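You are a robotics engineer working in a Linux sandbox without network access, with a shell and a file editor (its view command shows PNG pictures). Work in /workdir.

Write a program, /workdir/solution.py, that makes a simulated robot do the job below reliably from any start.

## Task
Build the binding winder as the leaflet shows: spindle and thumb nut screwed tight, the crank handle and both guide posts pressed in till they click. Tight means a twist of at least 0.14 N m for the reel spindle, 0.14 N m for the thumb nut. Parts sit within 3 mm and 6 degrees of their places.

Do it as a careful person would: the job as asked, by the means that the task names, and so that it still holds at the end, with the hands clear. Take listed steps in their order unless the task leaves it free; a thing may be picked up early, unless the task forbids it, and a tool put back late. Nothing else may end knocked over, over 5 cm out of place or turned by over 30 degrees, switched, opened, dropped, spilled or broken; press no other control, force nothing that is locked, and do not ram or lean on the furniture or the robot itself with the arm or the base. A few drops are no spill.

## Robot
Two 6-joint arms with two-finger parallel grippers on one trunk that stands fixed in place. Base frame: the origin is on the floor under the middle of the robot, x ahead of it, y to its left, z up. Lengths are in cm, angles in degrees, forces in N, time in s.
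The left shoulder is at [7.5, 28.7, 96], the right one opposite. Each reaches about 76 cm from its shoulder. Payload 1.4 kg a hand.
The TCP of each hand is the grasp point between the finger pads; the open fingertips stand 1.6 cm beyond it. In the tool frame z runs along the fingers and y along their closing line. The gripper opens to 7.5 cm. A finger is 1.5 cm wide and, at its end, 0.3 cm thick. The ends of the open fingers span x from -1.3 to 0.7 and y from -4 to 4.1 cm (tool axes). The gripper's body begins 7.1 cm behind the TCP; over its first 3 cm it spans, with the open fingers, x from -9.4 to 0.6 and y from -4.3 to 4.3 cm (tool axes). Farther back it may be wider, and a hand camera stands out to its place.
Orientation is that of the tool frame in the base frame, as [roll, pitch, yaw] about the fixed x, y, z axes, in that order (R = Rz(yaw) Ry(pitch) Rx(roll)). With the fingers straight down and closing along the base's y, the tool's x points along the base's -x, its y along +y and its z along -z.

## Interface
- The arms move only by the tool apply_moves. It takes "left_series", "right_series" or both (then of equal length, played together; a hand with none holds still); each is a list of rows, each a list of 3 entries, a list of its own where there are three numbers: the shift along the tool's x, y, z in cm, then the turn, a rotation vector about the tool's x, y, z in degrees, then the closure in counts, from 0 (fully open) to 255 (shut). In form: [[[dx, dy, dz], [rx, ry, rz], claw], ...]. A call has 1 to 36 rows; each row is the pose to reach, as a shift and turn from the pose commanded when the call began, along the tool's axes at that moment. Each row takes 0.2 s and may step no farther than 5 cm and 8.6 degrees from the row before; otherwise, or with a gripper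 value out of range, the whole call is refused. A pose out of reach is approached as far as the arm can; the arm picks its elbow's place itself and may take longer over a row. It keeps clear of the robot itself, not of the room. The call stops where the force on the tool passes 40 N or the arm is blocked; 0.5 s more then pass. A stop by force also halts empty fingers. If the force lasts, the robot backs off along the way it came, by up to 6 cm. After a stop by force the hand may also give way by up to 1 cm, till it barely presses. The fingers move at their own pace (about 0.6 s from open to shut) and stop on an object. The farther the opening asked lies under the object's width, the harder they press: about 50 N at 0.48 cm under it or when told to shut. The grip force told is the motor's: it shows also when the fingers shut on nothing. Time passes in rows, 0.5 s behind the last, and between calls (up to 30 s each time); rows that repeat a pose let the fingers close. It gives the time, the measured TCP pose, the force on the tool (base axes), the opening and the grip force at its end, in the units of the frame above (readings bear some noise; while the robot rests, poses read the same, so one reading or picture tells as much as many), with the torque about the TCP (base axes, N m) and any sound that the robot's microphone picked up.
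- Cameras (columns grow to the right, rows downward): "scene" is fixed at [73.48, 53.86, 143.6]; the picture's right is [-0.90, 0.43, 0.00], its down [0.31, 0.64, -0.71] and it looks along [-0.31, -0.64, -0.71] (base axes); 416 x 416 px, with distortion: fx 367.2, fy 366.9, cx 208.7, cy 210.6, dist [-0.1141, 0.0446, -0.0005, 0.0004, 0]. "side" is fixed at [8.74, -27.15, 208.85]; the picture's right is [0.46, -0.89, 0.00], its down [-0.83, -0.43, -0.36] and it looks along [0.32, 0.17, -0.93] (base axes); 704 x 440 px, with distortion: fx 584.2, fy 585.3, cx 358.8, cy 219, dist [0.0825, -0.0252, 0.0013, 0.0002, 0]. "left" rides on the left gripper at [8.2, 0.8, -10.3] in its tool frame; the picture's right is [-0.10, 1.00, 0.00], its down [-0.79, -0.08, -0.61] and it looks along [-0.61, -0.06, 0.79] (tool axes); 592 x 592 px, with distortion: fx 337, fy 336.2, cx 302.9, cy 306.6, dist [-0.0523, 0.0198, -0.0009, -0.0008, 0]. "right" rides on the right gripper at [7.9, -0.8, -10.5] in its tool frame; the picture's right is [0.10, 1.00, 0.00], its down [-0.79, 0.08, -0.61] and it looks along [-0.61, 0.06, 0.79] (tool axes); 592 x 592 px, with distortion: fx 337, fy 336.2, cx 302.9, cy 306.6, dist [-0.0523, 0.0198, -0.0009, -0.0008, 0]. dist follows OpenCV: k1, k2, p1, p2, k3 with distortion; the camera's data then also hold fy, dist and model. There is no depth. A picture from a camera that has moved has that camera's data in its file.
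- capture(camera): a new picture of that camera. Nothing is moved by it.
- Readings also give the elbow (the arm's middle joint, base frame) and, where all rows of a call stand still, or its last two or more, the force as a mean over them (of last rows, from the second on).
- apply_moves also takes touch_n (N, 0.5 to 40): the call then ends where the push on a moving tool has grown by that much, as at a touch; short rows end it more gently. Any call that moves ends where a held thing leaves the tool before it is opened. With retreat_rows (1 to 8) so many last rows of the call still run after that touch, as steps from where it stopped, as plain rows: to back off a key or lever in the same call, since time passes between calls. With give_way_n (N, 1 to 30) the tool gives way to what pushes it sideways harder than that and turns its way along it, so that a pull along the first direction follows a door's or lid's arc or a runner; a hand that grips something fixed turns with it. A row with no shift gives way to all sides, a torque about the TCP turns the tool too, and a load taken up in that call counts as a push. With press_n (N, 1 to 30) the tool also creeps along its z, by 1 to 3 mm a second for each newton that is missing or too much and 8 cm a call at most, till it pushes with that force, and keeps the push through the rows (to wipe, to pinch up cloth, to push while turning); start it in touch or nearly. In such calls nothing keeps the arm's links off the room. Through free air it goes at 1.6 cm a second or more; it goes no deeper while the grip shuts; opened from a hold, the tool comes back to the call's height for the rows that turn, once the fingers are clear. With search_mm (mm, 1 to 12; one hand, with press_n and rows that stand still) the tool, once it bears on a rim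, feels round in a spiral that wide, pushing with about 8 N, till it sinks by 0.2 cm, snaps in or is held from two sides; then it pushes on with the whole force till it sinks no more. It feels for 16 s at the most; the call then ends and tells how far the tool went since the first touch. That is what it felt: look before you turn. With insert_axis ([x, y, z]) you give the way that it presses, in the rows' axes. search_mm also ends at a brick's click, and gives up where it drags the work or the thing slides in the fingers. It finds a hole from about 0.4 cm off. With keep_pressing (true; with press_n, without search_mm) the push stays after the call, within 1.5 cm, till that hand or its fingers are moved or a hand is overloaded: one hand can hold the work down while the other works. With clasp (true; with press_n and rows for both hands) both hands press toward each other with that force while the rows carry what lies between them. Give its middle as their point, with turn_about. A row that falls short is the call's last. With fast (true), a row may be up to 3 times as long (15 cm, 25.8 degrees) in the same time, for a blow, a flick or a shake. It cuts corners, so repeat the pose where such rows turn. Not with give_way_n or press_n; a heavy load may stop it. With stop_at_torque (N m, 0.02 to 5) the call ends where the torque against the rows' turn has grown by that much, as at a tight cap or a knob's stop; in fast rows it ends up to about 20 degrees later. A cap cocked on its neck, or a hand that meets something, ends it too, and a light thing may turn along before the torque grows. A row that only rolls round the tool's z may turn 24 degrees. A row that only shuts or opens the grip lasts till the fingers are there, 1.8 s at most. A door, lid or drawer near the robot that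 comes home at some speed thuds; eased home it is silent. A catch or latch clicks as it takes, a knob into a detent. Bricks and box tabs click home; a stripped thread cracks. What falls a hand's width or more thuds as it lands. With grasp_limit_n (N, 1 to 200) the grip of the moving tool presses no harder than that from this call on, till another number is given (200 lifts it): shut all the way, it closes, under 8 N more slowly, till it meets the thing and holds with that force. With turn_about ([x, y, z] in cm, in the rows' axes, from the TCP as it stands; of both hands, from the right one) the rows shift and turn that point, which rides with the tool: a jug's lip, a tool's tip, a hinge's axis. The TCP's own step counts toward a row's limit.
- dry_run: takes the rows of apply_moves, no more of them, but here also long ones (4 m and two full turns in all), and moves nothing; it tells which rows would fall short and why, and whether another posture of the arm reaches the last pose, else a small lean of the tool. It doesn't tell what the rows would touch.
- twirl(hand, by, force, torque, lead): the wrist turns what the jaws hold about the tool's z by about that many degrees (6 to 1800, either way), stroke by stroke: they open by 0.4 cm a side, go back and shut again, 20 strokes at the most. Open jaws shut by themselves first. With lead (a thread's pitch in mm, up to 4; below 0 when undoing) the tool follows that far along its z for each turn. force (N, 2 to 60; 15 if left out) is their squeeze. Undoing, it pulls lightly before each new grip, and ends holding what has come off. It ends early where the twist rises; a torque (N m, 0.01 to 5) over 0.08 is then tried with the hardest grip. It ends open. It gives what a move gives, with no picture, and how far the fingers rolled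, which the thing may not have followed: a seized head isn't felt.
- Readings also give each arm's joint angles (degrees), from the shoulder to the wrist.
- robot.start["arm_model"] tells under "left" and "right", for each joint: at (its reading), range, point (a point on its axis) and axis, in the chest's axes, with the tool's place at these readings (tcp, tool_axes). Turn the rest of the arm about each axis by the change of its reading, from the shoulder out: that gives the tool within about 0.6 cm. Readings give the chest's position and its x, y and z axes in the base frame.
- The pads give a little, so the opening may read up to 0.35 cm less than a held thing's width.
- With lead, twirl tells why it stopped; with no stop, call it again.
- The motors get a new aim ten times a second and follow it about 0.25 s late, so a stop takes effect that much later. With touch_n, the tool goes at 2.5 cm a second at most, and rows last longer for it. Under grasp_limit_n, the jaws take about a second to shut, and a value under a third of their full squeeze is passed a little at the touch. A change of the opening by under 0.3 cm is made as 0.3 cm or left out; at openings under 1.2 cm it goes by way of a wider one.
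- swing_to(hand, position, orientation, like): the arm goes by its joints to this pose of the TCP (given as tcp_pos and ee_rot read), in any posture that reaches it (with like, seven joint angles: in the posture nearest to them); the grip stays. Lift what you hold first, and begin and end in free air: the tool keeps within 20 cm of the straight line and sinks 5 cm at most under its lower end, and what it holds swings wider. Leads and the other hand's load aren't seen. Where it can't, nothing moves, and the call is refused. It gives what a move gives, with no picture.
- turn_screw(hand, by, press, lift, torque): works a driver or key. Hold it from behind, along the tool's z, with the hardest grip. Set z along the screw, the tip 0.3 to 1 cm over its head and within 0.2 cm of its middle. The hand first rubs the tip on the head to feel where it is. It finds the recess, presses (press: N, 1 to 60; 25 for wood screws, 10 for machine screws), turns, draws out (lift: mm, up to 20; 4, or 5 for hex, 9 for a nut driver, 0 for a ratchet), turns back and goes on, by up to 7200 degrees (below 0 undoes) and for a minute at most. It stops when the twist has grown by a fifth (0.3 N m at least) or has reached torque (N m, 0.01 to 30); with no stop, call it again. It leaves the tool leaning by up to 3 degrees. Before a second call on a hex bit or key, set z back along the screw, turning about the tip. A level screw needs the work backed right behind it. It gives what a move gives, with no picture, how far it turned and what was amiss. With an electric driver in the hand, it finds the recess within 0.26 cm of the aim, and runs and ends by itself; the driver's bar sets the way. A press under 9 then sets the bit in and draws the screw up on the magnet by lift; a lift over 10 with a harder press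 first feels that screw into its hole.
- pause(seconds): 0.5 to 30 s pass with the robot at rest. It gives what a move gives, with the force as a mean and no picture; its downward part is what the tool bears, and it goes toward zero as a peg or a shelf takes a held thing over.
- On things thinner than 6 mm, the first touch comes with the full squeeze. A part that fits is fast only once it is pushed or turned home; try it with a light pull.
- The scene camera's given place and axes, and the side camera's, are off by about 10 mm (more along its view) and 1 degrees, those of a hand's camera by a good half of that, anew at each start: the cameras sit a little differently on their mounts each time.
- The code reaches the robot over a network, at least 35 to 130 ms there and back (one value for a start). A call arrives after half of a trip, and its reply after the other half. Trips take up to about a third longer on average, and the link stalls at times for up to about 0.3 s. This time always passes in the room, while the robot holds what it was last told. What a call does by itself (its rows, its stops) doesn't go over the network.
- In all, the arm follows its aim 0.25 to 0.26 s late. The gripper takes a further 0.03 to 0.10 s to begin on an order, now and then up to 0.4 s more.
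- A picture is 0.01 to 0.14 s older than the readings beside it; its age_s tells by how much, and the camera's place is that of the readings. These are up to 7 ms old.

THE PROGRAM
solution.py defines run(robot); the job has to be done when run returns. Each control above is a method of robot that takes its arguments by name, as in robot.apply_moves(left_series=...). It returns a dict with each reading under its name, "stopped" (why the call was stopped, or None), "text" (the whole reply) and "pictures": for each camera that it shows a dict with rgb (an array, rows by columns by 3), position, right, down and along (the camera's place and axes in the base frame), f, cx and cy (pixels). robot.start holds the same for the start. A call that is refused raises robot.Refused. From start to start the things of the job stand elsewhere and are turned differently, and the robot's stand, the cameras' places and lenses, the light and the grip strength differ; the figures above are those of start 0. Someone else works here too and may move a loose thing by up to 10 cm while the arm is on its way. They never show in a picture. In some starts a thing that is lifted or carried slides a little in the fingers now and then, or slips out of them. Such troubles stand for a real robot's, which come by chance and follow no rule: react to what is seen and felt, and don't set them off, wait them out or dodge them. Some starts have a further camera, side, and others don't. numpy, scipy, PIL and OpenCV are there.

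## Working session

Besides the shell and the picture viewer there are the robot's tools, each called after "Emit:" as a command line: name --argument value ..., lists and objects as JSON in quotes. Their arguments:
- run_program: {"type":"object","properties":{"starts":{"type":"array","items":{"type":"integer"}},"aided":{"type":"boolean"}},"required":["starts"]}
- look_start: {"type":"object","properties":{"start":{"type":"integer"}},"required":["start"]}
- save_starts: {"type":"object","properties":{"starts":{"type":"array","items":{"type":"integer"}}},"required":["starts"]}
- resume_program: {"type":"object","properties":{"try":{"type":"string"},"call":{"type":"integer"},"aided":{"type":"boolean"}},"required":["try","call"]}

Start 0 reads:
clock: 0.0
left_tcp_pos: [26.08, 7.63, 99.79]
left_ee_rot: [-179.3, 0.0, 179.4]
left_force: [0.5, -0.3, -0.7]
left_ft_torque: [-0.04, 0.02, 0.01]
left_finger_gap: 7.5
left_grasp_force: 0.1
left_joint angles: [42.2, 12.9, 0.0, 86.1, 80.5, 89.4, 41.6]
left_elbow: [11.79, 24.72, 121.71]
right_tcp_pos: [22.46, -50.13, 96.65]
right_ee_rot: [180.0, -0.8, 179.5]
right_force: [0.7, 0.8, 0.9]
right_ft_torque: [0.0, 0.02, 0.0]
right_finger_gap: 7.5
right_grasp_force: 0.1
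right_joint angles: [-43.7, 4.6, 0.0, 103.1, 73.0, 90.6, -43.3]
right_elbow: [9.01, -32.78, 122.31]
chest position: [-0.0, -0.0, 96.0]
chest axes: [[1.0, 0.0, 0.0], [0.0, 1.0, 0.0], [0.0, 0.0, 1.0]]
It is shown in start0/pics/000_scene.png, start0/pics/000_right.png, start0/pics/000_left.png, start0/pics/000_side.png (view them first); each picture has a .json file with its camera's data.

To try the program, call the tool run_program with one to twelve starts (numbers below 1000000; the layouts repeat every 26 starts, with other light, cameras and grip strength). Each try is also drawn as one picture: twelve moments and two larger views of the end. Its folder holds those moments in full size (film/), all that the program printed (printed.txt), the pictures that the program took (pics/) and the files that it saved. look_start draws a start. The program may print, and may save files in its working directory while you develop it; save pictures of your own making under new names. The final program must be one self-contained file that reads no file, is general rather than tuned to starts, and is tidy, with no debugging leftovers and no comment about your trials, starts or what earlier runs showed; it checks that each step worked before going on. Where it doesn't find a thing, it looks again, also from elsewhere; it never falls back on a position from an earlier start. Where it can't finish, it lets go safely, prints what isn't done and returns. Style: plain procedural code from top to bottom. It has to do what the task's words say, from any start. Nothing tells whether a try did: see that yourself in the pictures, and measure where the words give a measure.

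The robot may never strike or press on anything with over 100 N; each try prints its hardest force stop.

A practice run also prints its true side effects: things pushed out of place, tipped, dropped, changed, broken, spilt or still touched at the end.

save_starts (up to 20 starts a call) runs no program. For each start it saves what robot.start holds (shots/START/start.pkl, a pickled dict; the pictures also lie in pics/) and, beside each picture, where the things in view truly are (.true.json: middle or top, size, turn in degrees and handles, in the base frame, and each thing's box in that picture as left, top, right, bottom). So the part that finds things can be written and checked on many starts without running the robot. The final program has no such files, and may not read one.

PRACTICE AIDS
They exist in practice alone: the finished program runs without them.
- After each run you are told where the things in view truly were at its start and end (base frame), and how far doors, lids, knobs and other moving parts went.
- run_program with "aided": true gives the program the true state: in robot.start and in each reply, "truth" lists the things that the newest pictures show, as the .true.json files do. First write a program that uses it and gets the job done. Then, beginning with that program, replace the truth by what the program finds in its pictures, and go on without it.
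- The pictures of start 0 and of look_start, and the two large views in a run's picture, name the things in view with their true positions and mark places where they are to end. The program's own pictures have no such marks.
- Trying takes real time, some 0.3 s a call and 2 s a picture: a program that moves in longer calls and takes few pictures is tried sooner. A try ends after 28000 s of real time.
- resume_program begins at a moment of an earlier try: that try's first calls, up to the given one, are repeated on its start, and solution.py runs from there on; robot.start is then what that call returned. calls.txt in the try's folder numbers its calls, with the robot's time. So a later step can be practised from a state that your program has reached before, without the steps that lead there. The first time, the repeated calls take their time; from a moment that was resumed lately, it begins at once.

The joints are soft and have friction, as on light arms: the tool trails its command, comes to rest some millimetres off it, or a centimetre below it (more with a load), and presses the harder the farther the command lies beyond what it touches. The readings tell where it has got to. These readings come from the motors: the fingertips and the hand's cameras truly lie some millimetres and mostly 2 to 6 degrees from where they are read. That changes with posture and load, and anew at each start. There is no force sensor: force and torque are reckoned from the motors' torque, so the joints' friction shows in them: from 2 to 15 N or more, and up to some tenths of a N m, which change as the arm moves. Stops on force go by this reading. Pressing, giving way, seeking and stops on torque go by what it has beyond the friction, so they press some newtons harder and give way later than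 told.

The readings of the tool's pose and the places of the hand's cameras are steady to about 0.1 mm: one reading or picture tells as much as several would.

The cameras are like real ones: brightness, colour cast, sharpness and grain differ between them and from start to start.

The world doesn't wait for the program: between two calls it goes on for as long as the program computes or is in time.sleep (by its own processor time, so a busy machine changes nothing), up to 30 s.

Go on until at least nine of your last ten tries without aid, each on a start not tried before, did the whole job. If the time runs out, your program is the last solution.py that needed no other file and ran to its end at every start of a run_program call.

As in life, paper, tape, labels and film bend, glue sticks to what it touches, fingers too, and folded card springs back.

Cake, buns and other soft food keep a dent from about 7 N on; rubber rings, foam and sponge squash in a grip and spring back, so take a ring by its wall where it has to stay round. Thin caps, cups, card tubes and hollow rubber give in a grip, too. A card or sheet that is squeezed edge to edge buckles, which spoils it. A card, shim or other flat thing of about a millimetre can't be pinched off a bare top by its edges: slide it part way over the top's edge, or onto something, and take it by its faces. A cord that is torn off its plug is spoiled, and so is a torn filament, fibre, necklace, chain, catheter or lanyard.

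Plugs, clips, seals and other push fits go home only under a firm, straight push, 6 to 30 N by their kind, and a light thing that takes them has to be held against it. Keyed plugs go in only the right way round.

```bash
cd /workdir; ls -laR . | head -60; cat start0/pics/*.json | head -150; nproc; free -g; python3 -V
```

```text
.:
total 16
drwxr-xr-x  4 agent agent 4096 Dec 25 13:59 .
drwxr-xr-x 22 root  root  4096 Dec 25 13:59 ..
drwxr-xr-x  2 agent agent 4096 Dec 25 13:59 pics
drwxr-xr-x  3 agent agent 4096 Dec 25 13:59 start0

./pics:
total 8
drwxr-xr-x 2 agent agent 4096 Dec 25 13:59 .
drwxr-xr-x 4 agent agent 4096 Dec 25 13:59 ..

./start0:
total 12
drwxr-xr-x 3 agent agent 4096 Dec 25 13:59 .
drwxr-xr-x 4 agent agent 4096 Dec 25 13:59 ..
drwxr-xr-x 2 agent agent 4096 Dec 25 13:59 pics

./start0/pics:
total 1396
drwxr-xr-x 2 agent agent   4096 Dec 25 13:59 .
drwxr-xr-x 3 agent agent   4096 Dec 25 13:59 ..
-rw-r--r-- 1 agent agent    275 Jan  1  1970 000_left.json
-rw-r--r-- 1 agent agent 381863 Jan  1  1970 000_left.png
-rw-r--r-- 1 agent agent    274 Jan  1  1970 000_right.json
-rw-r--r-- 1 agent agent 355961 Jan  1  1970 000_right.png
-rw-r--r-- 1 agent agent    273 Jan  1  1970 000_scene.json
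-rw-r--r-- 1 agent agent 259442 Jan  1  1970 000_scene.png
-rw-r--r-- 1 agent agent    272 Jan  1  1970 000_side.json
-rw-r--r-- 1 agent agent 399849 Jan  1  1970 000_side.png
{"position": [17.9, 8.62, 110.1], "right": [0.1075, 0.9941, -0.0126], "down": [0.7871, -0.0773, 0.6118], "along": [0.6073, -0.0758, -0.7909], "f": 337.0, "cx": 302.9, "cy": 306.6, "fy": 336.2, "dist": [-0.0523, 0.0198, -0.0009, -0.0008, 0], "model": "radial", "age_s": 0.022}{"position": [14.56, -50.8, 107.27], "right": [-0.0894, 0.996, 0.0013], "down": [0.797, 0.0707, 0.5998], "along": [0.5973, 0.0547, -0.8002], "f": 337.0, "cx": 302.9, "cy": 306.6, "fy": 336.2, "dist": [-0.0523, 0.0198, -0.0009, -0.0008, 0], "model": "radial", "age_s": 0.045}{"position": [73.48, 53.86, 143.6], "right": [-0.9006, 0.4347, 0.0], "down": [0.3073, 0.6366, -0.7073], "along": [-0.3075, -0.637, -0.7069], "f": 367.2, "cx": 208.7, "cy": 210.6, "fy": 366.9, "dist": [-0.1141, 0.0446, -0.0005, 0.0004, 0], "model": "radial", "age_s": 0.092}{"position": [8.74, -27.15, 208.85], "right": [0.4637, -0.886, 0.0], "down": [-0.8272, -0.4328, -0.3584], "along": [0.3176, 0.1662, -0.9336], "f": 584.2, "cx": 358.8, "cy": 219.0, "fy": 585.3, "dist": [0.0825, -0.0252, 0.0013, 0.0002, 0], "model": "radial", "age_s": 0.09}2
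               total        used        free      shared  buff/cache   available
Mem:               3           0           3           0           0           3
Swap:              0           0           0
Python 3.13.15
```

View /workdir/start0/pics/000_scene.png

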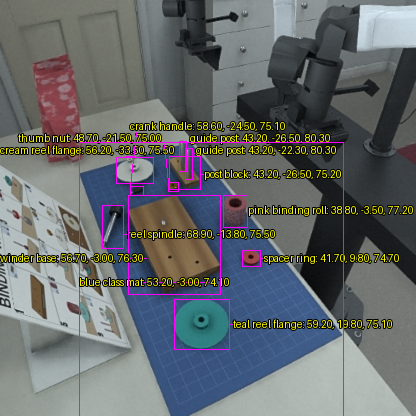

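View /workdir/start0/pics/000_right.png

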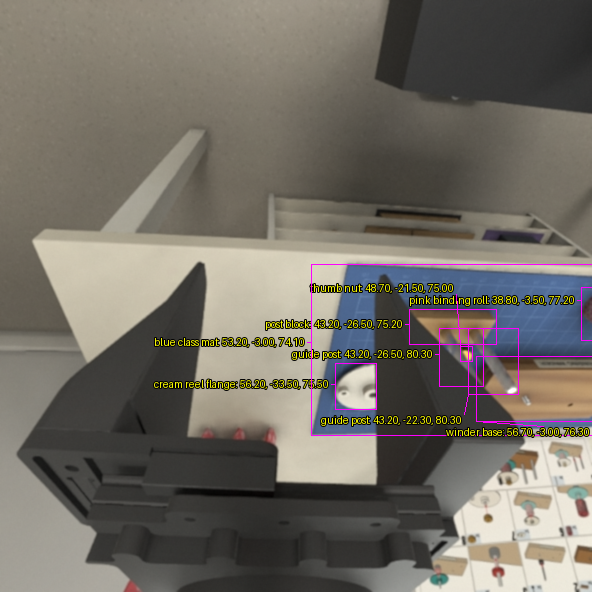

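View /workdir/start0/pics/000_left.png

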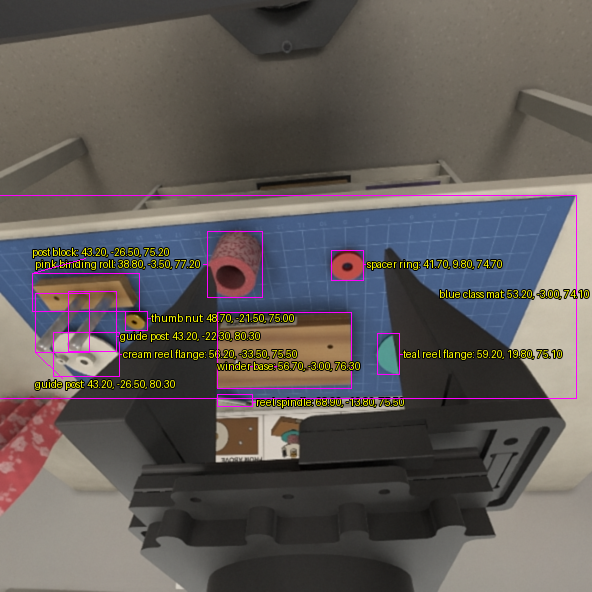

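View /workdir/start0/pics/000_side.png

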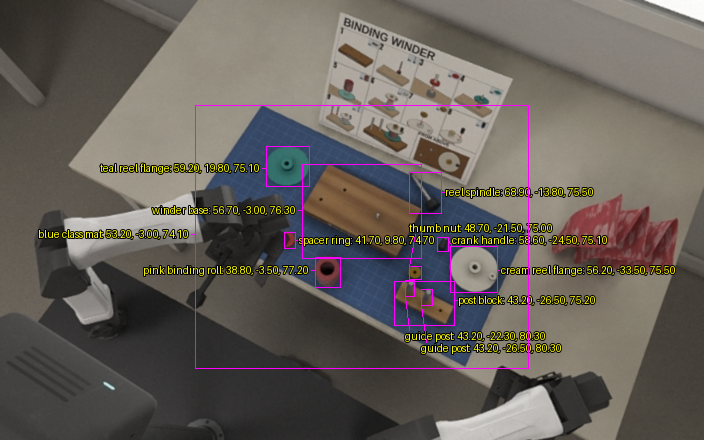

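Emit:
save_starts --starts '[0,1,2,3,4,5,6,7,8,9,10,11,12,13,14,15,16,17,18,19]'

```text
shots/0: start.pkl, pics/000_scene.true.json, pics/000_right.true.json, pics/000_left.true.json, pics/000_side.true.json
shots/1: start.pkl, pics/000_scene.true.json, pics/000_right.true.json, pics/000_left.true.json, pics/000_side.true.json
shots/2: start.pkl, pics/000_scene.true.json, pics/000_right.true.json, pics/000_left.true.json, pics/000_side.true.json
shots/3: start.pkl, pics/000_scene.true.json, pics/000_right.true.json, pics/000_left.true.json, pics/000_side.true.json
shots/4: start.pkl, pics/000_scene.true.json, pics/000_right.true.json, pics/000_left.true.json, pics/000_side.true.json
shots/5: start.pkl, pics/000_scene.true.json, pics/000_right.true.json, pics/000_left.true.json, pics/000_side.true.json
shots/6: start.pkl, pics/000_scene.true.json, pics/000_right.true.json, pics/000_left.true.json, pics/000_side.true.json
shots/7: start.pkl, pics/000_scene.true.json, pics/000_right.true.json, pics/000_left.true.json, pics/000_side.true.json
shots/8: start.pkl, pics/000_scene.true.json, pics/000_right.true.json, pics/000_left.true.json, pics/000_side.true.json
shots/9: start.pkl, pics/000_scene.true.json, pics/000_right.true.json, pics/000_left.true.json, pics/000_side.true.json
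shots/10: start.pkl, pics/000_scene.true.json, pics/000_right.true.json, pics/000_left.true.json, pics/000_side.true.json
shots/11: start.pkl, pics/000_scene.true.json, pics/000_right.true.json, pics/000_left.true.json, pics/000_side.true.json
shots/12: start.pkl, pics/000_scene.true.json, pics/000_right.true.json, pics/000_left.true.json, pics/000_side.true.json
shots/13: start.pkl, pics/000_scene.true.json, pics/000_right.true.json, pics/000_left.true.json, pics/000_side.true.json
shots/14: start.pkl, pics/000_scene.true.json, pics/000_right.true.json, pics/000_left.true.json, pics/000_side.true.json
shots/15: start.pkl, pics/000_scene.true.json, pics/000_right.true.json, pics/000_left.true.json, pics/000_side.true.json
shots/16: start.pkl, pics/000_scene.true.json, pics/000_right.true.json, pics/000_left.true.json, pics/000_side.true.json
shots/17: start.pkl, pics/000_scene.true.json, pics/000_right.true.json, pics/000_left.true.json, pics/000_side.true.json
shots/18: start.pkl, pics/000_scene.true.json, pics/000_right.true.json, pics/000_left.true.json, pics/000_side.true.json
shots/19: start.pkl, pics/000_scene.true.json, pics/000_right.true.json, pics/000_left.true.json, pics/000_side.true.json
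```

Emit:
save_starts --starts '[20,21,22,23,24,25]'

```text
shots/20: start.pkl, pics/000_scene.true.json, pics/000_right.true.json, pics/000_left.true.json, pics/000_side.true.json
shots/21: start.pkl, pics/000_scene.true.json, pics/000_right.true.json, pics/000_left.true.json, pics/000_side.true.json
shots/22: start.pkl, pics/000_scene.true.json, pics/000_right.true.json, pics/000_left.true.json, pics/000_side.true.json
shots/23: start.pkl, pics/000_scene.true.json, pics/000_right.true.json, pics/000_left.true.json, pics/000_side.true.json
shots/24: start.pkl, pics/000_scene.true.json, pics/000_right.true.json, pics/000_left.true.json, pics/000_side.true.json
shots/25: start.pkl, pics/000_scene.true.json, pics/000_right.true.json, pics/000_left.true.json, pics/000_side.true.json
```

```bash
cd /workdir; python3 -c "
import pickle,json
s=pickle.load(open('shots/0/start.pkl','rb'))
for k,v in s.items():
    if k=='pictures':
        for c,p in v.items(): print(c,{a:(b if a!='rgb' else b.shape) for a,b in p.items()})
    else: print(k,':',v)
for t in json.load(open('shots/0/pics/000_side.true.json')): print(t)
"; ls shots/0/pics; pip list 2>/dev/null
```

```text
stopped : None
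text : clock: 0.0
left_tcp_pos: [26.08, 7.63, 99.79]
left_ee_rot: [-179.3, 0.0, 179.4]
left_force: [0.5, -0.3, -0.7]
left_ft_torque: [-0.04, 0.02, 0.01]
left_finger_gap: 7.5
left_grasp_force: 0.1
left_joint angles: [42.2, 12.9, 0.0, 86.1, 80.5, 89.4, 41.6]
left_elbow: [11.79, 24.72, 121.71]
right_tcp_pos: [22.46, -50.13, 96.65]
right_ee_rot: [180.0, -0.8, 179.5]
right_force: [0.7, 0.8, 0.9]
right_ft_torque: [0.0, 0.02, 0.0]
right_finger_gap: 7.5
right_grasp_force: 0.1
right_joint angles: [-43.7, 4.6, 0.0, 103.1, 73.0, 90.6, -43.3]
right_elbow: [9.01, -32.78, 122.31]
chest position: [-0.0, -0.0, 96.0]
chest axes: [[1.0, 0.0, 0.0], [0.0, 1.0, 0.0], [0.0, 0.0, 1.0]]
clock : 0.0
left_tcp_pos : [26.08, 7.63, 99.79]
left_ee_rot : [-179.3, 0.0, 179.4]
left_force : [0.5, -0.3, -0.7]
left_ft_torque : [-0.04, 0.02, 0.01]
left_finger_gap : 7.5
left_grasp_force : 0.1
left_joint angles : [42.2, 12.9, 0.0, 86.1, 80.5, 89.4, 41.6]
left_elbow : [11.79, 24.72, 121.71]
right_tcp_pos : [22.46, -50.13, 96.65]
right_ee_rot : [180.0, -0.8, 179.5]
right_force : [0.7, 0.8, 0.9]
right_ft_torque : [0.0, 0.02, 0.0]
right_finger_gap : 7.5
right_grasp_force : 0.1
right_joint angles : [-43.7, 4.6, 0.0, 103.1, 73.0, 90.6, -43.3]
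right_elbow : [9.01, -32.78, 122.31]
chest position : [-0.0, -0.0, 96.0]
chest axes : [[1.0, 0.0, 0.0], [0.0, 1.0, 0.0], [0.0, 0.0, 1.0]]
scene {'position': array([ 73.48,  53.86, 143.6 ]), 'right': array([-0.9006,  0.4347,  0.    ]), 'down': array([ 0.3073,  0.6366, -0.7073]), 'along': array([-0.3075, -0.637 , -0.7069]), 'f': 367.2, 'cx': 208.7, 'cy': 210.6, 'fy': 366.9, 'dist': array([-0.1141,  0.0446, -0.0005,  0.0004,  0.    ]), 'model': 'radial', 'age_s': 0.092, 'rgb': (416, 416, 3)}
right {'position': array([ 14.56, -50.8 , 107.27]), 'right': array([-0.0894,  0.996 ,  0.0013]), 'down': array([0.797 , 0.0707, 0.5998]), 'along': array([ 0.5973,  0.0547, -0.8002]), 'f': 337.0, 'cx': 302.9, 'cy': 306.6, 'fy': 336.2, 'dist': array([-0.0523,  0.0198, -0.0009, -0.0008,  0.    ]), 'model': 'radial', 'age_s': 0.045, 'rgb': (592, 592, 3)}
left {'position': array([ 17.9 ,   8.62, 110.1 ]), 'right': array([ 0.1075,  0.9941, -0.0126]), 'down': array([ 0.7871, -0.0773,  0.6118]), 'along': array([ 0.6073, -0.0758, -0.7909]), 'f': 337.0, 'cx': 302.9, 'cy': 306.6, 'fy': 336.2, 'dist': array([-0.0523,  0.0198, -0.0009, -0.0008,  0.    ]), 'model': 'radial', 'age_s': 0.022, 'rgb': (592, 592, 3)}
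side {'position': array([  8.74, -27.15, 208.85]), 'right': array([ 0.4637, -0.886 ,  0.    ]), 'down': array([-0.8272, -0.4328, -0.3584]), 'along': array([ 0.3176,  0.1662, -0.9336]), 'f': 584.2, 'cx': 358.8, 'cy': 219.0, 'fy': 585.3, 'dist': array([ 0.0825, -0.0252,  0.0013,  0.0002,  0.    ]), 'model': 'radial', 'age_s': 0.09, 'rgb': (440, 704, 3)}
arm_model : {'left': {'at': [42.2, 12.87, 0.0, 86.13, 80.53, 89.43, 41.64], 'range': [[-148.0, 173.0], [-88.0, 118.0], [0.0, 0.0], [2.0, 175.0], [-88.0, 88.0], [2.0, 178.0], [-118.0, 118.0]], 'point': [[6.0, 30.0, -4.09], [7.48, 28.65, 0.0], [7.48, 28.65, 0.0], [11.84, 24.7, 25.74], [30.46, 7.82, 27.83], [33.43, 5.13, 20.46], [30.5, 7.73, 16.9]], 'axis': [[0.0, 0.0, -1.0], [0.6718, 0.7408, 0.0], [0.0, 0.0, 0.0], [0.6718, 0.7408, 0.0], [0.6718, 0.7408, 0.0], [0.7407, -0.6717, 0.0083], [0.0005, 0.0129, 0.9999]], 'slides': [False, False, False, False, False, False, False], 'tcp': [26.09, 7.61, 3.8], 'tool_axes': [[-1.0, 0.01, 0.0004], [0.01, 0.9999, -0.0129], [-0.0005, -0.0129, -0.9999]]}, 'right': {'at': [-43.72, 4.55, 0.0, 103.07, 72.97, 90.59, -43.26], 'range': [[-148.0, 173.0], [-88.0, 118.0], [0.0, 0.0], [2.0, 175.0], [-88.0, 88.0], [2.0, 178.0], [-118.0, 118.0]], 'point': [[6.0, -30.0, -4.09], [7.45, -31.38, 0.0], [7.45, -31.38, 0.0], [8.96, -32.83, 26.32], [27.15, -50.22, 24.62], [29.95, -52.9, 17.18], [27.04, -50.17, 13.69]], 'axis': [[0.0, 0.0, 1.0], [0.6911, 0.7228, 0.0], [0.0, 0.0, 0.0], [0.6911, 0.7228, 0.0], [0.6911, 0.7228, 0.0], [-0.7227, 0.6911, 0.0103], [-0.0145, -0.0003, -0.9999]], 'slides': [False, False, False, False, False, False, False], 'tcp': [22.45, -50.14, 0.65], 'tool_axes': [[-0.9999, 0.008, 0.0145], [0.008, 1.0, -0.0004], [-0.0145, -0.0003, -0.9999]]}}
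time_s
things
000_left.json
000_left.png
000_left.true.json
000_right.json
000_right.png
000_right.true.json
000_scene.json
000_scene.png
000_scene.true.json
000_side.json
000_side.png
000_side.true.json
```

```bash
cd /workdir; python3 -c "
import pickle,json
for t in json.load(open('shots/0/pics/000_side.true.json'))['things']: print(t)
import numpy, scipy, cv2, PIL
print(numpy.__version__, scipy.__version__, cv2.__version__, PIL.__version__)
"; python3 -c "import matplotlib; print('mpl')"; python3 -c "import torch"; python3 -c "import sklearn"; python3 -c "import mujoco";python3 -c "import numba"; which gcc g++ cc
```

```text
{'name': 'spacer ring', 'centre': [41.7, 9.8, 74.7], 'size': [4.0, 4.0, 0.9], 'yaw': 157.0, 'tilt': 0, 'foot_top_z': [74.3, 75.2], 'box': [284, 232, 295, 248]}
{'name': 'teal reel flange', 'centre': [59.2, 19.8, 75.1], 'size': [11.2, 11.2, 1.6], 'yaw': 157.0, 'tilt': 0, 'foot_top_z': [74.3, 75.9], 'box': [266, 146, 309, 186]}
{'name': 'pink binding roll', 'centre': [38.8, -3.5, 77.2], 'size': [5.6, 5.6, 5.8], 'yaw': -11.0, 'tilt': 0, 'foot_top_z': [74.3, 80.1], 'box': [315, 257, 340, 287]}
{'name': 'cream reel flange', 'centre': [56.2, -33.5, 75.5], 'size': [11.2, 11.2, 2.4], 'yaw': -90.0, 'tilt': 0, 'foot_top_z': [74.3, 76.7], 'box': [450, 246, 497, 292]}
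{'name': 'reel spindle', 'centre': [68.9, -13.8, 75.5], 'size': [3.6, 3.6, 12.0], 'yaw': 94.0, 'tilt': 98, 'foot_top_z': [72.8, 78.2], 'box': [409, 172, 441, 213]}
{'name': 'thumb nut', 'centre': [48.7, -21.5, 75.0], 'size': [3.0, 3.0, 1.5], 'yaw': -66.0, 'tilt': 0, 'foot_top_z': [74.3, 75.8], 'box': [409, 266, 421, 279]}
{'name': 'crank handle', 'centre': [58.6, -24.5, 75.1], 'size': [1.9, 1.9, 3.7], 'yaw': -58.0, 'tilt': 84, 'foot_top_z': [73.8, 76.5], 'box': [437, 237, 448, 251]}
{'name': 'guide post', 'centre': [43.2, -22.3, 80.3], 'size': [1.4, 1.4, 10.9], 'yaw': -90.0, 'tilt': 0, 'foot_top_z': [74.9, 85.8], 'box': [405, 280, 414, 296]}
{'name': 'guide post', 'centre': [43.2, -26.5, 80.3], 'size': [1.4, 1.4, 10.9], 'yaw': -90.0, 'tilt': 0, 'foot_top_z': [74.9, 85.8], 'box': [421, 289, 432, 305]}
{'name': 'post block', 'centre': [43.2, -26.5, 75.2], 'size': [13.0, 4.5, 1.8], 'yaw': -90.0, 'tilt': 0, 'foot_top_z': [74.3, 76.1], 'box': [394, 281, 454, 325]}
{'name': 'blue class mat', 'centre': [53.2, -3.0, 74.1], 'size': [76.0, 37.0, 0.3], 'yaw': -90.0, 'tilt': 0, 'foot_top_z': [74.0, 74.3], 'box': [195, 105, 528, 368]}
{'name': 'winder base', 'centre': [56.7, -3.0, 76.3], 'size': [26.0, 13.6, 4.1], 'yaw': -90.0, 'tilt': 0, 'foot_top_z': [74.3, 78.4], 'box': [302, 164, 421, 258]}
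2.3.5 1.16.1 4.12.0 12.3.0Traceback (most recent call last):
  File "<string>", line 1, in <module>
    import matplotlib; print('mpl')
    ^^^^^^^^^^^^^^^^^
ModuleNotFoundError: No module named 'matplotlib'
Traceback (most recent call last):
  File "<string>", line 1, in <module>
    import torch
ModuleNotFoundError: No module named 'torch'
Traceback (most recent call last):
  File "<string>", line 1, in <module>
    import sklearn
ModuleNotFoundError: No module named 'sklearn'
Traceback (most recent call last):
  File "<string>", line 1, in <module>
    import numba
ModuleNotFoundError: No module named 'numba'
which: no gcc in (/usr/local/sbin:/usr/local/bin:/usr/sbin:/usr/bin:/sbin:/bin)
which: no g++ in (/usr/local/sbin:/usr/local/bin:/usr/sbin:/usr/bin:/sbin:/bin)
which: no cc in (/usr/local/sbin:/usr/local/bin:/usr/sbin:/usr/bin:/sbin:/bin)
```

```bash
cd /workdir; python3 -c "
import pickle,json,cv2,numpy as np
ims=[]
for i in range(26):
    s=pickle.load(open(f'shots/{i}/start.pkl','rb'))
    print(i,{c:(p['rgb'].shape[:2],np.round(p['position']).tolist(),p['f']) for c,p in s['pictures'].items() if c in('scene','side')}, s['pictures']['left']['rgb'].shape[:2],s['pictures']['left']['f'])
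"
```

```text
0 {'scene': ((416, 416), [73.0, 54.0, 144.0], 367.2), 'side': ((440, 704), [9.0, -27.0, 209.0], 584.2)} (592, 592) 337.0
1 {'scene': ((416, 416), [53.0, -73.0, 151.0], 437.9), 'side': ((440, 704), [26.0, -7.0, 181.0], 461.1)} (592, 592) 337.0
2 {'scene': ((416, 416), [23.0, 55.0, 161.0], 379.1), 'side': ((440, 704), [76.0, 25.0, 174.0], 404.3)} (592, 592) 337.0
3 {'scene': ((416, 416), [102.0, 23.0, 156.0], 390.9), 'side': ((440, 704), [4.0, -30.0, 209.0], 584.2)} (592, 592) 337.0
4 {'scene': ((416, 416), [-6.0, -104.0, 151.0], 493.1), 'side': ((440, 704), [44.0, -20.0, 179.0], 411.8)} (592, 592) 337.0
5 {'scene': ((416, 416), [-8.0, 135.0, 170.0], 493.1), 'side': ((440, 704), [8.0, 12.0, 212.0], 584.2)} (592, 592) 337.0
6 {'scene': ((416, 416), [58.0, 55.0, 163.0], 386.0), 'side': ((440, 704), [5.0, 15.0, 174.0], 439.5)} (592, 592) 337.0
7 {'scene': ((416, 416), [40.0, 70.0, 149.0], 347.0), 'side': ((440, 704), [43.0, 16.0, 182.0], 382.9)} (592, 592) 337.0
8 {'scene': ((416, 416), [71.0, 64.0, 155.0], 421.1), 'side': ((440, 704), [13.0, 25.0, 212.0], 584.2)} (592, 592) 337.0
9 {'scene': ((416, 416), [29.0, 60.0, 160.0], 410.1), 'side': ((440, 704), [20.0, -23.0, 215.0], 584.2)} (592, 592) 337.0
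10 {'scene': ((416, 416), [33.0, 67.0, 138.0], 373.9), 'side': ((440, 704), [47.0, -4.0, 184.0], 482.0)} (592, 592) 337.0
11 {'scene': ((416, 416), [10.0, -107.0, 158.0], 493.1), 'side': ((440, 704), [44.0, 5.0, 177.0], 504.1)} (592, 592) 337.0
12 {'scene': ((416, 416), [83.0, 43.0, 156.0], 363.5), 'side': ((440, 704), [-29.0, 61.0, 180.0], 584.2)} (592, 592) 337.0
13 {'scene': ((416, 416), [87.0, 3.0, 162.0], 417.7), 'side': ((440, 704), [14.0, 34.0, 172.0], 431.1)} (592, 592) 337.0
14 {'scene': ((416, 416), [101.0, -56.0, 144.0], 396.1), 'side': ((440, 704), [10.0, -9.0, 178.0], 486.0)} (592, 592) 337.0
15 {'scene': ((416, 416), [92.0, 58.0, 145.0], 324.0), 'side': ((440, 704), [18.0, 18.0, 180.0], 429.5)} (592, 592) 337.0
16 {'scene': ((416, 416), [47.0, 72.0, 146.0], 387.8), 'side': ((440, 704), [12.0, 9.0, 179.0], 534.0)} (592, 592) 337.0
17 {'scene': ((416, 416), [63.0, 61.0, 152.0], 393.6), 'side': ((440, 704), [-12.0, 11.0, 207.0], 584.2)} (592, 592) 337.0
18 {'scene': ((416, 416), [15.0, 49.0, 170.0], 351.6), 'side': ((440, 704), [30.0, -8.0, 187.0], 280.3)} (592, 592) 337.0
19 {'scene': ((416, 416), [9.0, -71.0, 150.0], 419.4), 'side': ((440, 704), [34.0, 7.0, 185.0], 442.3)} (592, 592) 337.0
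20 {'scene': ((416, 416), [6.0, -67.0, 150.0], 359.7), 'side': ((440, 704), [73.0, -0.0, 173.0], 442.5)} (592, 592) 337.0
21 {'scene': ((416, 416), [53.0, 66.0, 146.0], 354.2), 'side': ((440, 704), [17.0, 19.0, 177.0], 548.2)} (592, 592) 337.0
22 {'scene': ((416, 416), [81.0, -43.0, 159.0], 369.1), 'side': ((440, 704), [10.0, 27.0, 202.0], 584.2)} (592, 592) 337.0
23 {'scene': ((416, 416), [-17.0, -122.0, 184.0], 493.1), 'side': ((440, 704), [65.0, 9.0, 180.0], 409.1)} (592, 592) 337.0
24 {'scene': ((416, 416), [33.0, 67.0, 156.0], 368.0), 'side': ((440, 704), [9.0, 24.0, 212.0], 584.2)} (592, 592) 337.0
25 {'scene': ((416, 416), [64.0, 56.0, 156.0], 367.4), 'side': ((440, 704), [27.0, -16.0, 181.0], 387.1)} (592, 592) 337.0
```

```bash
cd /workdir; mkdir -p v; python3 -c "
import pickle,json,cv2,numpy as np
ims=[]
for i in range(26):
    s=pickle.load(open(f'shots/{i}/start.pkl','rb'))
    im=s['pictures']['side']['rgb'][:,:,::-1].copy()
    cv2.putText(im,str(i),(5,30),0,1,(0,255,255),2)
    ims.append(cv2.resize(im,(528,330),interpolation=cv2.INTER_AREA))
for k in range(2):
    sub=ims[12*k:12*k+12]
    cv2.imwrite(f'v/side{k}.png',np.vstack([np.hstack(sub[3*r:3*r+3]) for r in range(4)]))
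"
python3 -c "
import json,glob
for i in range(26):
    d={}
    for c in ['side','scene','left','right']:
        ts=json.load(open(f'/workdir/shots/{i}/pics/000_{c}.true.json'))['things']
        for t in ts: d[(t['name'],tuple(t['centre']))]=t
    print(i,'; '.join(f\"{t['name'].replace('reel ','').replace(' flange','F').replace('binding ','')} {t['centre'][0]:.0f},{t['centre'][1]:.0f},{t['foot_top_z'][0]} y{t['yaw']:.0f} t{t['tilt']}\" if 'base' in t['name'] or 'spind' in t['name'] or 'block' in t['name'] or 'crank' in t['name'] else f\"{t['name'].replace('reel ','').replace(' flange','F').replace('binding ','')} {t['centre'][0]:.0f},{t['centre'][1]:.0f} t{t['tilt']}\" for t in d.values() if 'guide' not in t['name'] and 'mat' not in t['name'])) if i<8 else None
"
```

```text
0 spacer ring 42,10 t0; tealF 59,20 t0; pink roll 39,-4 t0; creamF 56,-34 t0; spindle 69,-14,72.8 y94 t98; thumb nut 49,-22 t0; crank handle 59,-24,73.8 y-58 t84; post block 43,-26,74.3 y-90 t0; winder base 57,-3,74.3 y-90 t0
1 spacer ring 34,23 t0; tealF 59,27 t0; pink roll 34,13 t0; creamF 48,-29 t0; spindle 66,2,72.2 y22 t99; thumb nut 56,-15 t0; crank handle 31,-32,73.8 y-88 t84; winder base 52,2,74.3 y-90 t0; post block 38,-22,74.3 y-90 t0
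2 spacer ring 43,27 t0; tealF 61,32 t0; pink roll 44,4 t0; creamF 64,-24 t0; spindle 42,-18,72.8 y-65 t98; thumb nut 72,-11 t0; crank handle 48,-26,73.8 y162 t84; post block 48,-16,74.3 y-90 t0; winder base 62,7,74.3 y-90 t0
3 spacer ring 36,32 t0; tealF 56,33 t0; pink roll 44,6 t0; creamF 56,-24 t0; spindle 68,-5,72.4 y-21 t98; thumb nut 38,-27 t0; crank handle 33,-12,73.2 y-140 t73; winder base 57,7,74.3 y-90 t0; post block 43,-16,74.3 y-90 t0
4 spacer ring 26,-0 t0; tealF 57,29 t0; pink roll 35,26 t0; creamF 44,-34 t0; spindle 40,-23,72.2 y-42 t98; thumb nut 32,3 t0; crank handle 35,-4,73.8 y-147 t84; post block 33,-26,74.3 y-90 t0; winder base 47,-3,74.3 y-90 t0
5 spacer ring 29,4 t0; tealF 53,28 t0; pink roll 32,24 t0; creamF 44,-34 t0; spindle 57,-26,72.3 y-58 t98; thumb nut 25,-19 t0; crank handle 58,-20,73.8 y-49 t84; post block 33,-26,74.3 y-90 t0; winder base 47,-3,74.3 y-90 t0
6 spacer ring 32,1 t0; tealF 56,29 t0; pink roll 33,15 t0; creamF 50,-27 t0; spindle 62,-18,72.4 y43 t98; thumb nut 63,2 t0; crank handle 34,-22,74.1 y-153 t113; post block 38,-16,74.3 y-90 t0; winder base 52,7,74.3 y-90 t0
7 spacer ring 42,19 t0; tealF 60,30 t0; pink roll 43,36 t0; creamF 55,-22 t0; spindle 44,1,72.4 y169 t98; thumb nut 60,-11 t0; crank handle 36,-27,73.8 y165 t84; winder base 57,7,74.3 y-90 t0; post block 43,-16,74.3 y-90 t0
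```

View /workdir/v/side0.png

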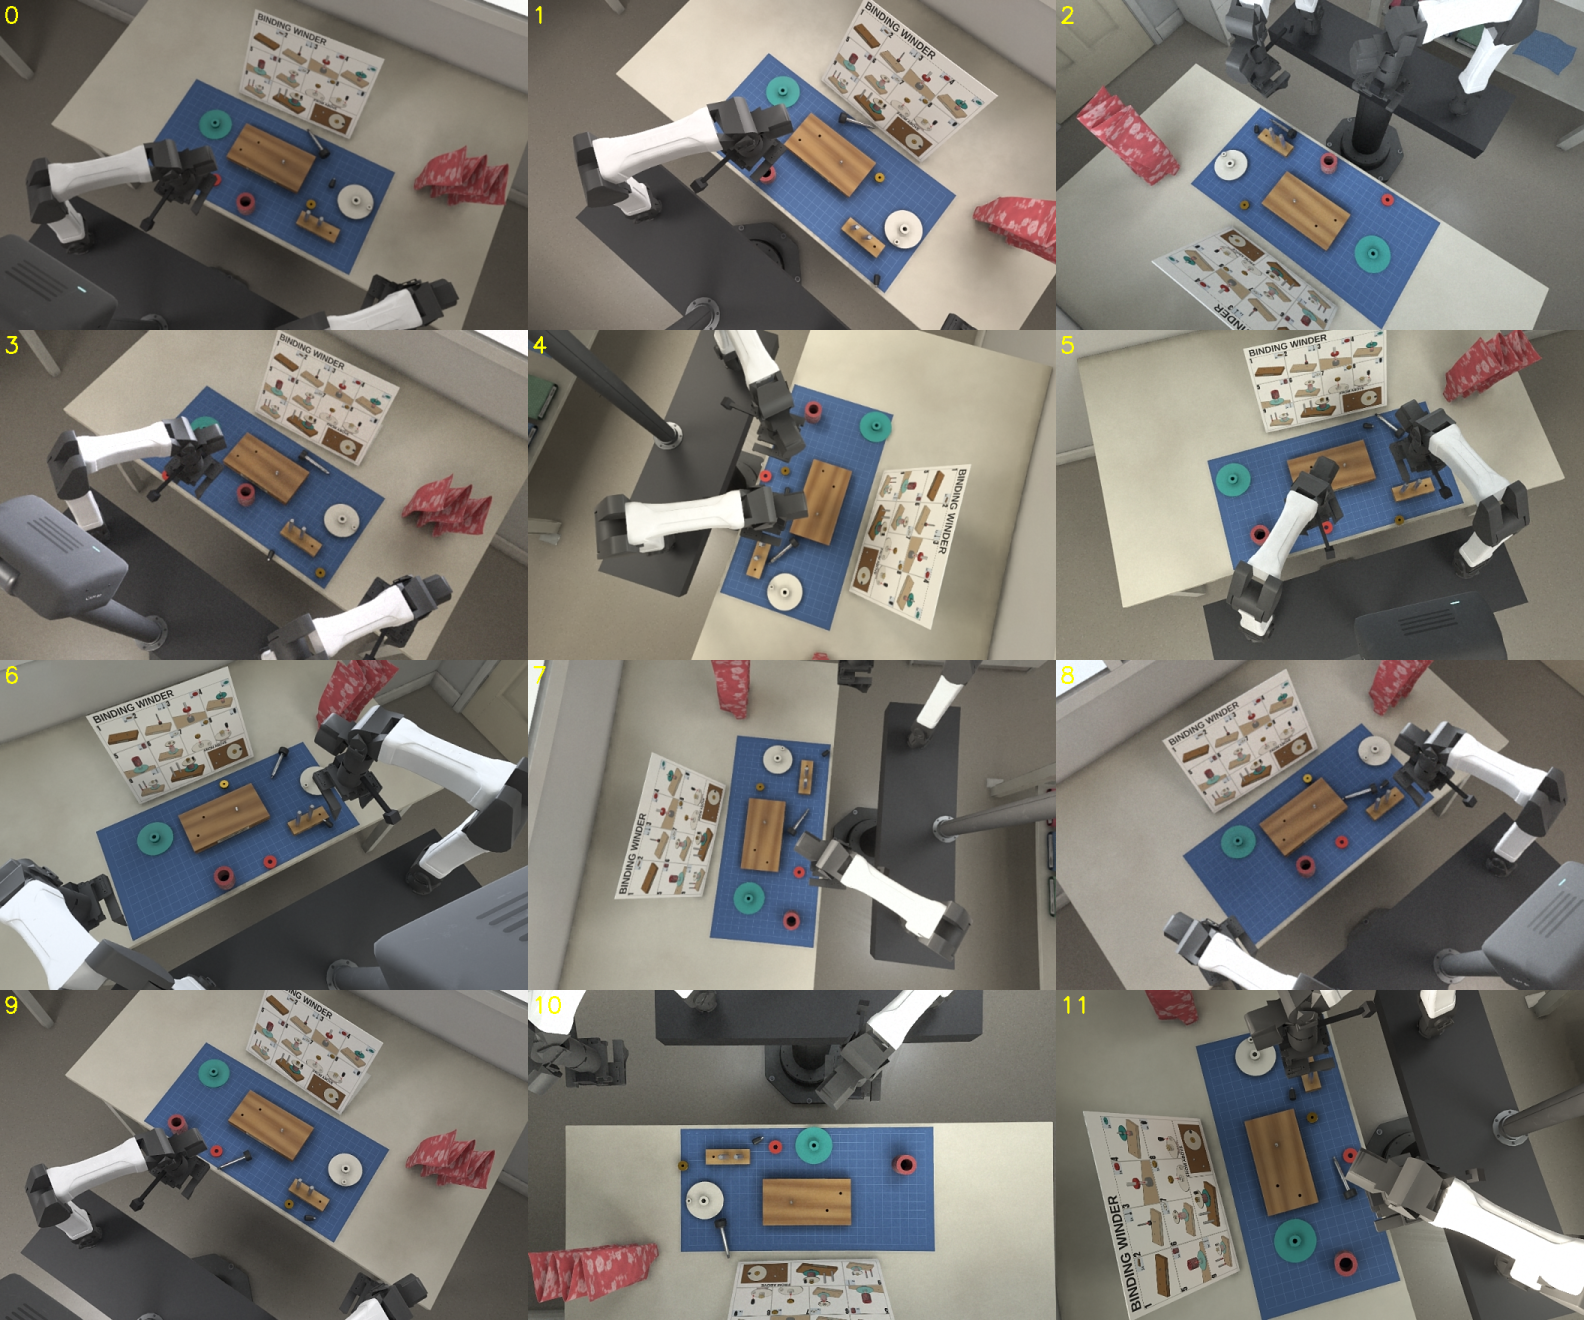

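```bash
cd /workdir; cat > tr.py <<'E'
import json,glob
def truth(i):
    d={}
    for c in ['side','scene','left','right']:
        try: ts=json.load(open(f'/workdir/shots/{i}/pics/000_{c}.true.json'))['things']
        except FileNotFoundError: continue
        for t in ts: d[(t['name'],tuple(t['centre']))]=t
    return list(d.values())
E
python3 -c "
from tr import *
for i in range(26):
    T=truth(i); b=[t for t in T if 'base' in t['name']][0]; bx,by,_=b['centre']
    o=f'{i} B {bx},{by} y{b[\"yaw\"]:.0f}|'
    for n in ['spacer','teal','pink','cream','spindle','nut','crank','block']:
        for t in T:
            if n in t['name']:
                o+=f' {n[:4]} {t[\"centre\"][0]-bx:.0f},{t[\"centre\"][1]-by:.0f}'
                if n in('spindle','crank','cream'): o+=f' y{t[\"yaw\"]:.0f}'
                if t['tilt']: o+=f' t{t[\"tilt\"]}'
                o+=';'
    print(o, sum('guide' in t['name'] for t in T))
print(set((t['name'],tuple(t['size'])) for i in range(26) for t in truth(i)))
"
```

```text
0 B 56.7,-3.0 y-90| spac -15,13; teal 2,23; pink -18,-0; crea -0,-30 y-90; spin 12,-11 y94 t98; nut -8,-18; cran 2,-22 y-58 t84; bloc -14,-24; 2
1 B 51.7,2.0 y-90| spac -17,21; teal 7,25; pink -17,11; crea -4,-31 y-174; spin 14,-0 y22 t99; nut 4,-17; cran -21,-34 y-88 t84; bloc -14,-24; 2
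2 B 61.7,7.0 y-90| spac -18,20; teal -1,25; pink -17,-3; crea 2,-31 y-110; spin -20,-26 y-65 t98; nut 10,-18; cran -14,-33 y162 t84; bloc -14,-24; 2
3 B 56.7,7.0 y-90| spac -21,25; teal -0,26; pink -12,-1; crea -0,-30 y-90; spin 11,-12 y-21 t98; nut -19,-34; cran -23,-19 y-140 t73; bloc -14,-24; 2
4 B 46.7,-3.0 y-90| spac -21,3; teal 10,32; pink -12,28; crea -2,-31 y178; spin -7,-20 y-42 t98; nut -15,6; cran -12,-1 y-147 t84; bloc -14,-24; 2
5 B 46.7,-3.0 y-90| spac -17,7; teal 6,31; pink -14,27; crea -3,-31 y162; spin 10,-23 y-58 t98; nut -22,-16; cran 12,-16 y-49 t84; bloc -14,-24; 2
6 B 51.7,7.0 y-90| spac -20,-6; teal 4,22; pink -19,8; crea -2,-34 y94; spin 10,-25 y43 t98; nut 11,-5; cran -17,-28 y-153 t113; bloc -14,-24; 2
7 B 56.7,7.0 y-90| spac -14,12; teal 3,23; pink -13,29; crea -2,-30 y-109; spin -13,-6 y169 t98; nut 4,-18; cran -20,-34 y165 t84; bloc -14,-24; 2
8 B 56.7,2.0 y-90| spac -14,-4; teal 7,22; pink -14,10; crea 3,-34 y95; spin -5,-19 y17 t98; nut 10,-10; cran -8,-28 y153 t84; bloc -14,-24; 2
9 B 66.7,7.0 y-90| spac -18,10; teal 6,28; pink -18,26; crea 0,-29 y-156; spin -18,3 y166 t98; nut -20,-20; cran -20,-28 y21 t84; bloc -14,-24; 2
10 B 61.7,-3.0 y-90| spac -16,-9; teal -17,2; pink -11,28; crea -0,-30 y-90; spin 11,-25 y-53 t98; nut -11,-37; cran -18,-14 y180 t84; bloc -14,-24; 2
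11 B 51.7,-8.0 y-90| spac -18,3; teal 2,21; pink -9,30; crea -0,-30 y-90; spin -15,8 y-165 t98; nut -11,-10; cran -8,-18 y-161 t84; bloc -14,-24; 2
12 B 46.7,-3.0 y-90| spac -9,29; teal 7,32; pink -17,4; crea 1,-34 y-116; spin 13,-1 y-5 t98; nut -20,-17; cran -11,-40 y-45 t84; bloc -14,-24; 2
13 B 46.7,12.0 y-90| spac -19,16; teal 8,22; pink -13,2; crea -1,-25 y12; spin 12,-29 y42 t98; nut -12,-38; cran -16,-32 y-20 t84; bloc -14,-24; 2
14 B 51.7,-8.0 y-90| spac -19,18; teal 2,24; pink -20,26; crea -1,-34 y-26; spin -14,-6 y-71 t98; nut 11,-8; cran -17,-15 y26 t84; bloc -14,-24; 2
15 B 51.7,7.0 y-90| spac -14,15; teal 10,31; pink 12,13; crea -0,-33 y-8; spin -22,-21 y-176 t102; nut -11,-4; cran 11,-18 y-25 t84; bloc -14,-24; 2
16 B 56.7,2.0 y-90| spac -8,30; teal 8,31; pink -19,-0; crea 2,-34 y96; spin 10,-20 y19 t98; nut -20,-14; cran -20,-10 y166 t84; bloc -14,-24; 2
17 B 46.7,7.0 y-90| spac -20,5; teal -17,24; pink -19,-4; crea -0,-30 y-90; spin -16,-34 y64 t98; nut 10,-31; cran -13,-16 y71 t115; bloc -14,-24; 2Traceback (most recent call last):
  File "<string>", line 4, in <module>
    T=truth(i); b=[t for t in T if 'base' in t['name']][0]; bx,by,_=b['centre']
                  ~~~~~~~~~~~~~~~~~~~~~~~~~~~~~~~~~~~~~^^^
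IndexError: list index out of range
```

Emit:
look_start --start 10

```text
clock: 0.0
left_tcp_pos: [26.4, 7.36, 96.88]
left_ee_rot: [179.9, 0.7, 179.5]
left_force: [0.4, 0.8, 0.6]
left_ft_torque: [0.0, 0.0, -0.01]
left_finger_gap: 7.51
left_grasp_force: 0.0
left_joint angles: [42.7, 13.6, 0.0, 91.7, 74.2, 90.5, 42.2]
left_elbow: [12.0, 24.41, 121.7]
right_tcp_pos: [22.93, -50.16, 96.56]
right_ee_rot: [-179.6, -0.4, 179.5]
right_force: [-0.7, -0.6, -0.5]
right_ft_torque: [0.02, 0.01, 0.02]
right_finger_gap: 7.51
right_grasp_force: 0.1
right_joint angles: [-43.2, 4.8, 0.0, 102.9, 72.4, 90.5, -42.6]
right_elbow: [9.08, -32.89, 122.3]
chest position: [-0.01, -0.01, 96.01]
chest axes: [[1.0, 0.0004, 0.0], [-0.0004, 1.0, 0.0], [0.0, 0.0, 1.0]]
pictures: runs/003_start10/pics/000_scene.png, runs/003_start10/pics/000_right.png, runs/003_start10/pics/000_left.png, runs/003_start10/pics/000_side.png
```

```bash
cd /workdir; python3 -c "
from tr import *
for i in range(19,26):
    T=truth(i); b=[t for t in T if 'base' in t['name']][0]; bx,by,_=b['centre']
    o=f'{i} B {bx},{by} y{b[\"yaw\"]:.0f}|'
    for n in ['spacer','teal','pink','cream','spindle','nut','crank','block']:
        for t in T:
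            if n in t['name']:
                o+=f' {n[:4]} {t[\"centre\"][0]-bx:.0f},{t[\"centre\"][1]-by:.0f}'
                if n in('spindle','crank','cream'): o+=f' y{t[\"yaw\"]:.0f}'
                if t['tilt']: o+=f' t{t[\"tilt\"]}'
                o+=';'
    print(o, sum('guide' in t['name'] for t in T))
print(set((t['name'],tuple(t['size'])) for i in range(26) for t in truth(i)))
print([(t['name'],t['centre']) for t in truth(18)])
"
python3 -c "
import pickle,json,cv2,numpy as np
ims=[]
for i in range(26):
    s=pickle.load(open(f'shots/{i}/start.pkl','rb'))
    im=s['pictures']['scene']['rgb'][:,:,::-1].copy()
    cv2.putText(im,str(i),(5,30),0,1,(0,255,255),2)
    ims.append(cv2.resize(im,(300,300),interpolation=cv2.INTER_AREA))
    print(i, s['left_tcp_pos'], s['right_tcp_pos'], s['chest position']) if i%3==0 else 0
sub=ims[:20]
cv2.imwrite(f'v/scene.png',np.vstack([np.hstack(sub[5*r:5*r+5]) for r in range(4)]))
"

```

```text
19 B 46.7,-3.0 y-90| spac -18,-9; teal 8,32; pink 3,18; crea 3,-30 y-18; spin -13,0 y128 t98; nut -15,11; cran -19,-36 y-66 t84; bloc -14,-24; 2
20 B 51.7,-3.0 y-90| spac -6,24; teal 4,24; pink -16,6; crea -1,-35 y-161; spin 10,-29 y112 t98; nut -8,-20; cran -19,-4 y58 t84; bloc -14,-24; 2
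21 B 51.7,-3.0 y-90| spac -12,29; teal 11,31; pink -19,0; crea -4,-35 y-4; spin -16,-13 y45 t98; nut 3,-17; cran -20,-32 y106 t84; bloc -14,-24; 2
22 B 56.7,-3.0 y-90| spac -20,-7; teal 8,22; pink -16,12; crea -0,-30 y-90; spin -14,-13 y-116 t98; nut 13,-24; cran -5,-21 y-101 t84; bloc -14,-24; 2
23 B 51.7,7.0 y-90| spac 8,18; teal 9,29; pink -12,-1; crea -0,-30 y-90; spin -11,-39 y159 t95; nut 4,-17; cran -9,-17 y-132 t84; bloc -14,-24; 2
24 B 61.7,7.0 y-90| spac -20,20; teal 7,32; pink -11,30; crea -0,-30 y-90; spin -18,1 y132 t98; nut -19,-9; cran 7,-15 y85 t84; bloc -14,-24; 2
25 B 56.7,7.0 y-90| spac -4,23; teal 8,22; pink -12,6; crea -2,-33 y176; spin 11,-23 y-45 t98; nut -14,0; cran -14,-41 y-174 t84; bloc -14,-24; 2
{('post block', (13.0, 4.5, 1.8)), ('thumb nut', (3.0, 3.0, 1.5)), ('crank handle', (1.9, 1.9, 3.7)), ('spacer ring', (4.0, 4.0, 0.9)), ('guide post', (1.4, 1.4, 10.9)), ('cream reel flange', (11.2, 11.2, 2.4)), ('pink binding roll', (5.6, 5.6, 5.8)), ('blue class mat', (76.0, 37.0, 0.3)), ('reel spindle', (3.6, 3.6, 12.0)), ('teal reel flange', (11.2, 11.2, 1.6)), ('winder base', (26.0, 13.6, 4.1))}
[('spacer ring', [46.3, 10.7, 74.7]), ('teal reel flange', [68.3, 34.8, 75.1]), ('pink binding roll', [52.2, 33.9, 77.2]), ('cream reel flange', [64.1, -24.2, 75.5]), ('reel spindle', [45.2, 3.9, 75.5]), ('thumb nut', [46.7, -1.8, 75.0]), ('crank handle', [42.5, -11.8, 75.1]), ('guide post', [48.2, -12.3, 80.3]), ('guide post', [48.2, -16.5, 80.3]), ('post block', [48.2, -16.5, 75.2])]
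0 [26.08, 7.63, 99.79] [22.46, -50.13, 96.65] [-0.0, -0.0, 96.0]
3 [30.08, 14.96, 96.81] [27.33, -45.37, 100.06] [0.0, -0.01, 96.0]
6 [28.41, 43.04, 96.49] [27.5, -18.81, 101.03] [0.0, 0.01, 95.99]
9 [29.78, 14.61, 99.7] [27.79, -44.37, 96.55] [0.01, 0.01, 96.01]
12 [26.86, 4.9, 96.89] [35.64, -25.74, 96.8] [-0.01, -0.01, 95.99]
15 [25.96, 46.48, 96.55] [30.88, -12.14, 96.86] [-0.01, -0.0, 96.0]
18 [24.65, 48.07, 96.67] [27.51, -44.32, 96.63] [0.01, 0.0, 96.01]
21 [26.67, 6.01, 96.95] [30.48, -25.28, 96.67] [-0.01, -0.01, 96.0]
24 [28.75, 17.34, 99.84] [28.34, -42.66, 96.33] [-0.0, -0.01, 96.03]
```

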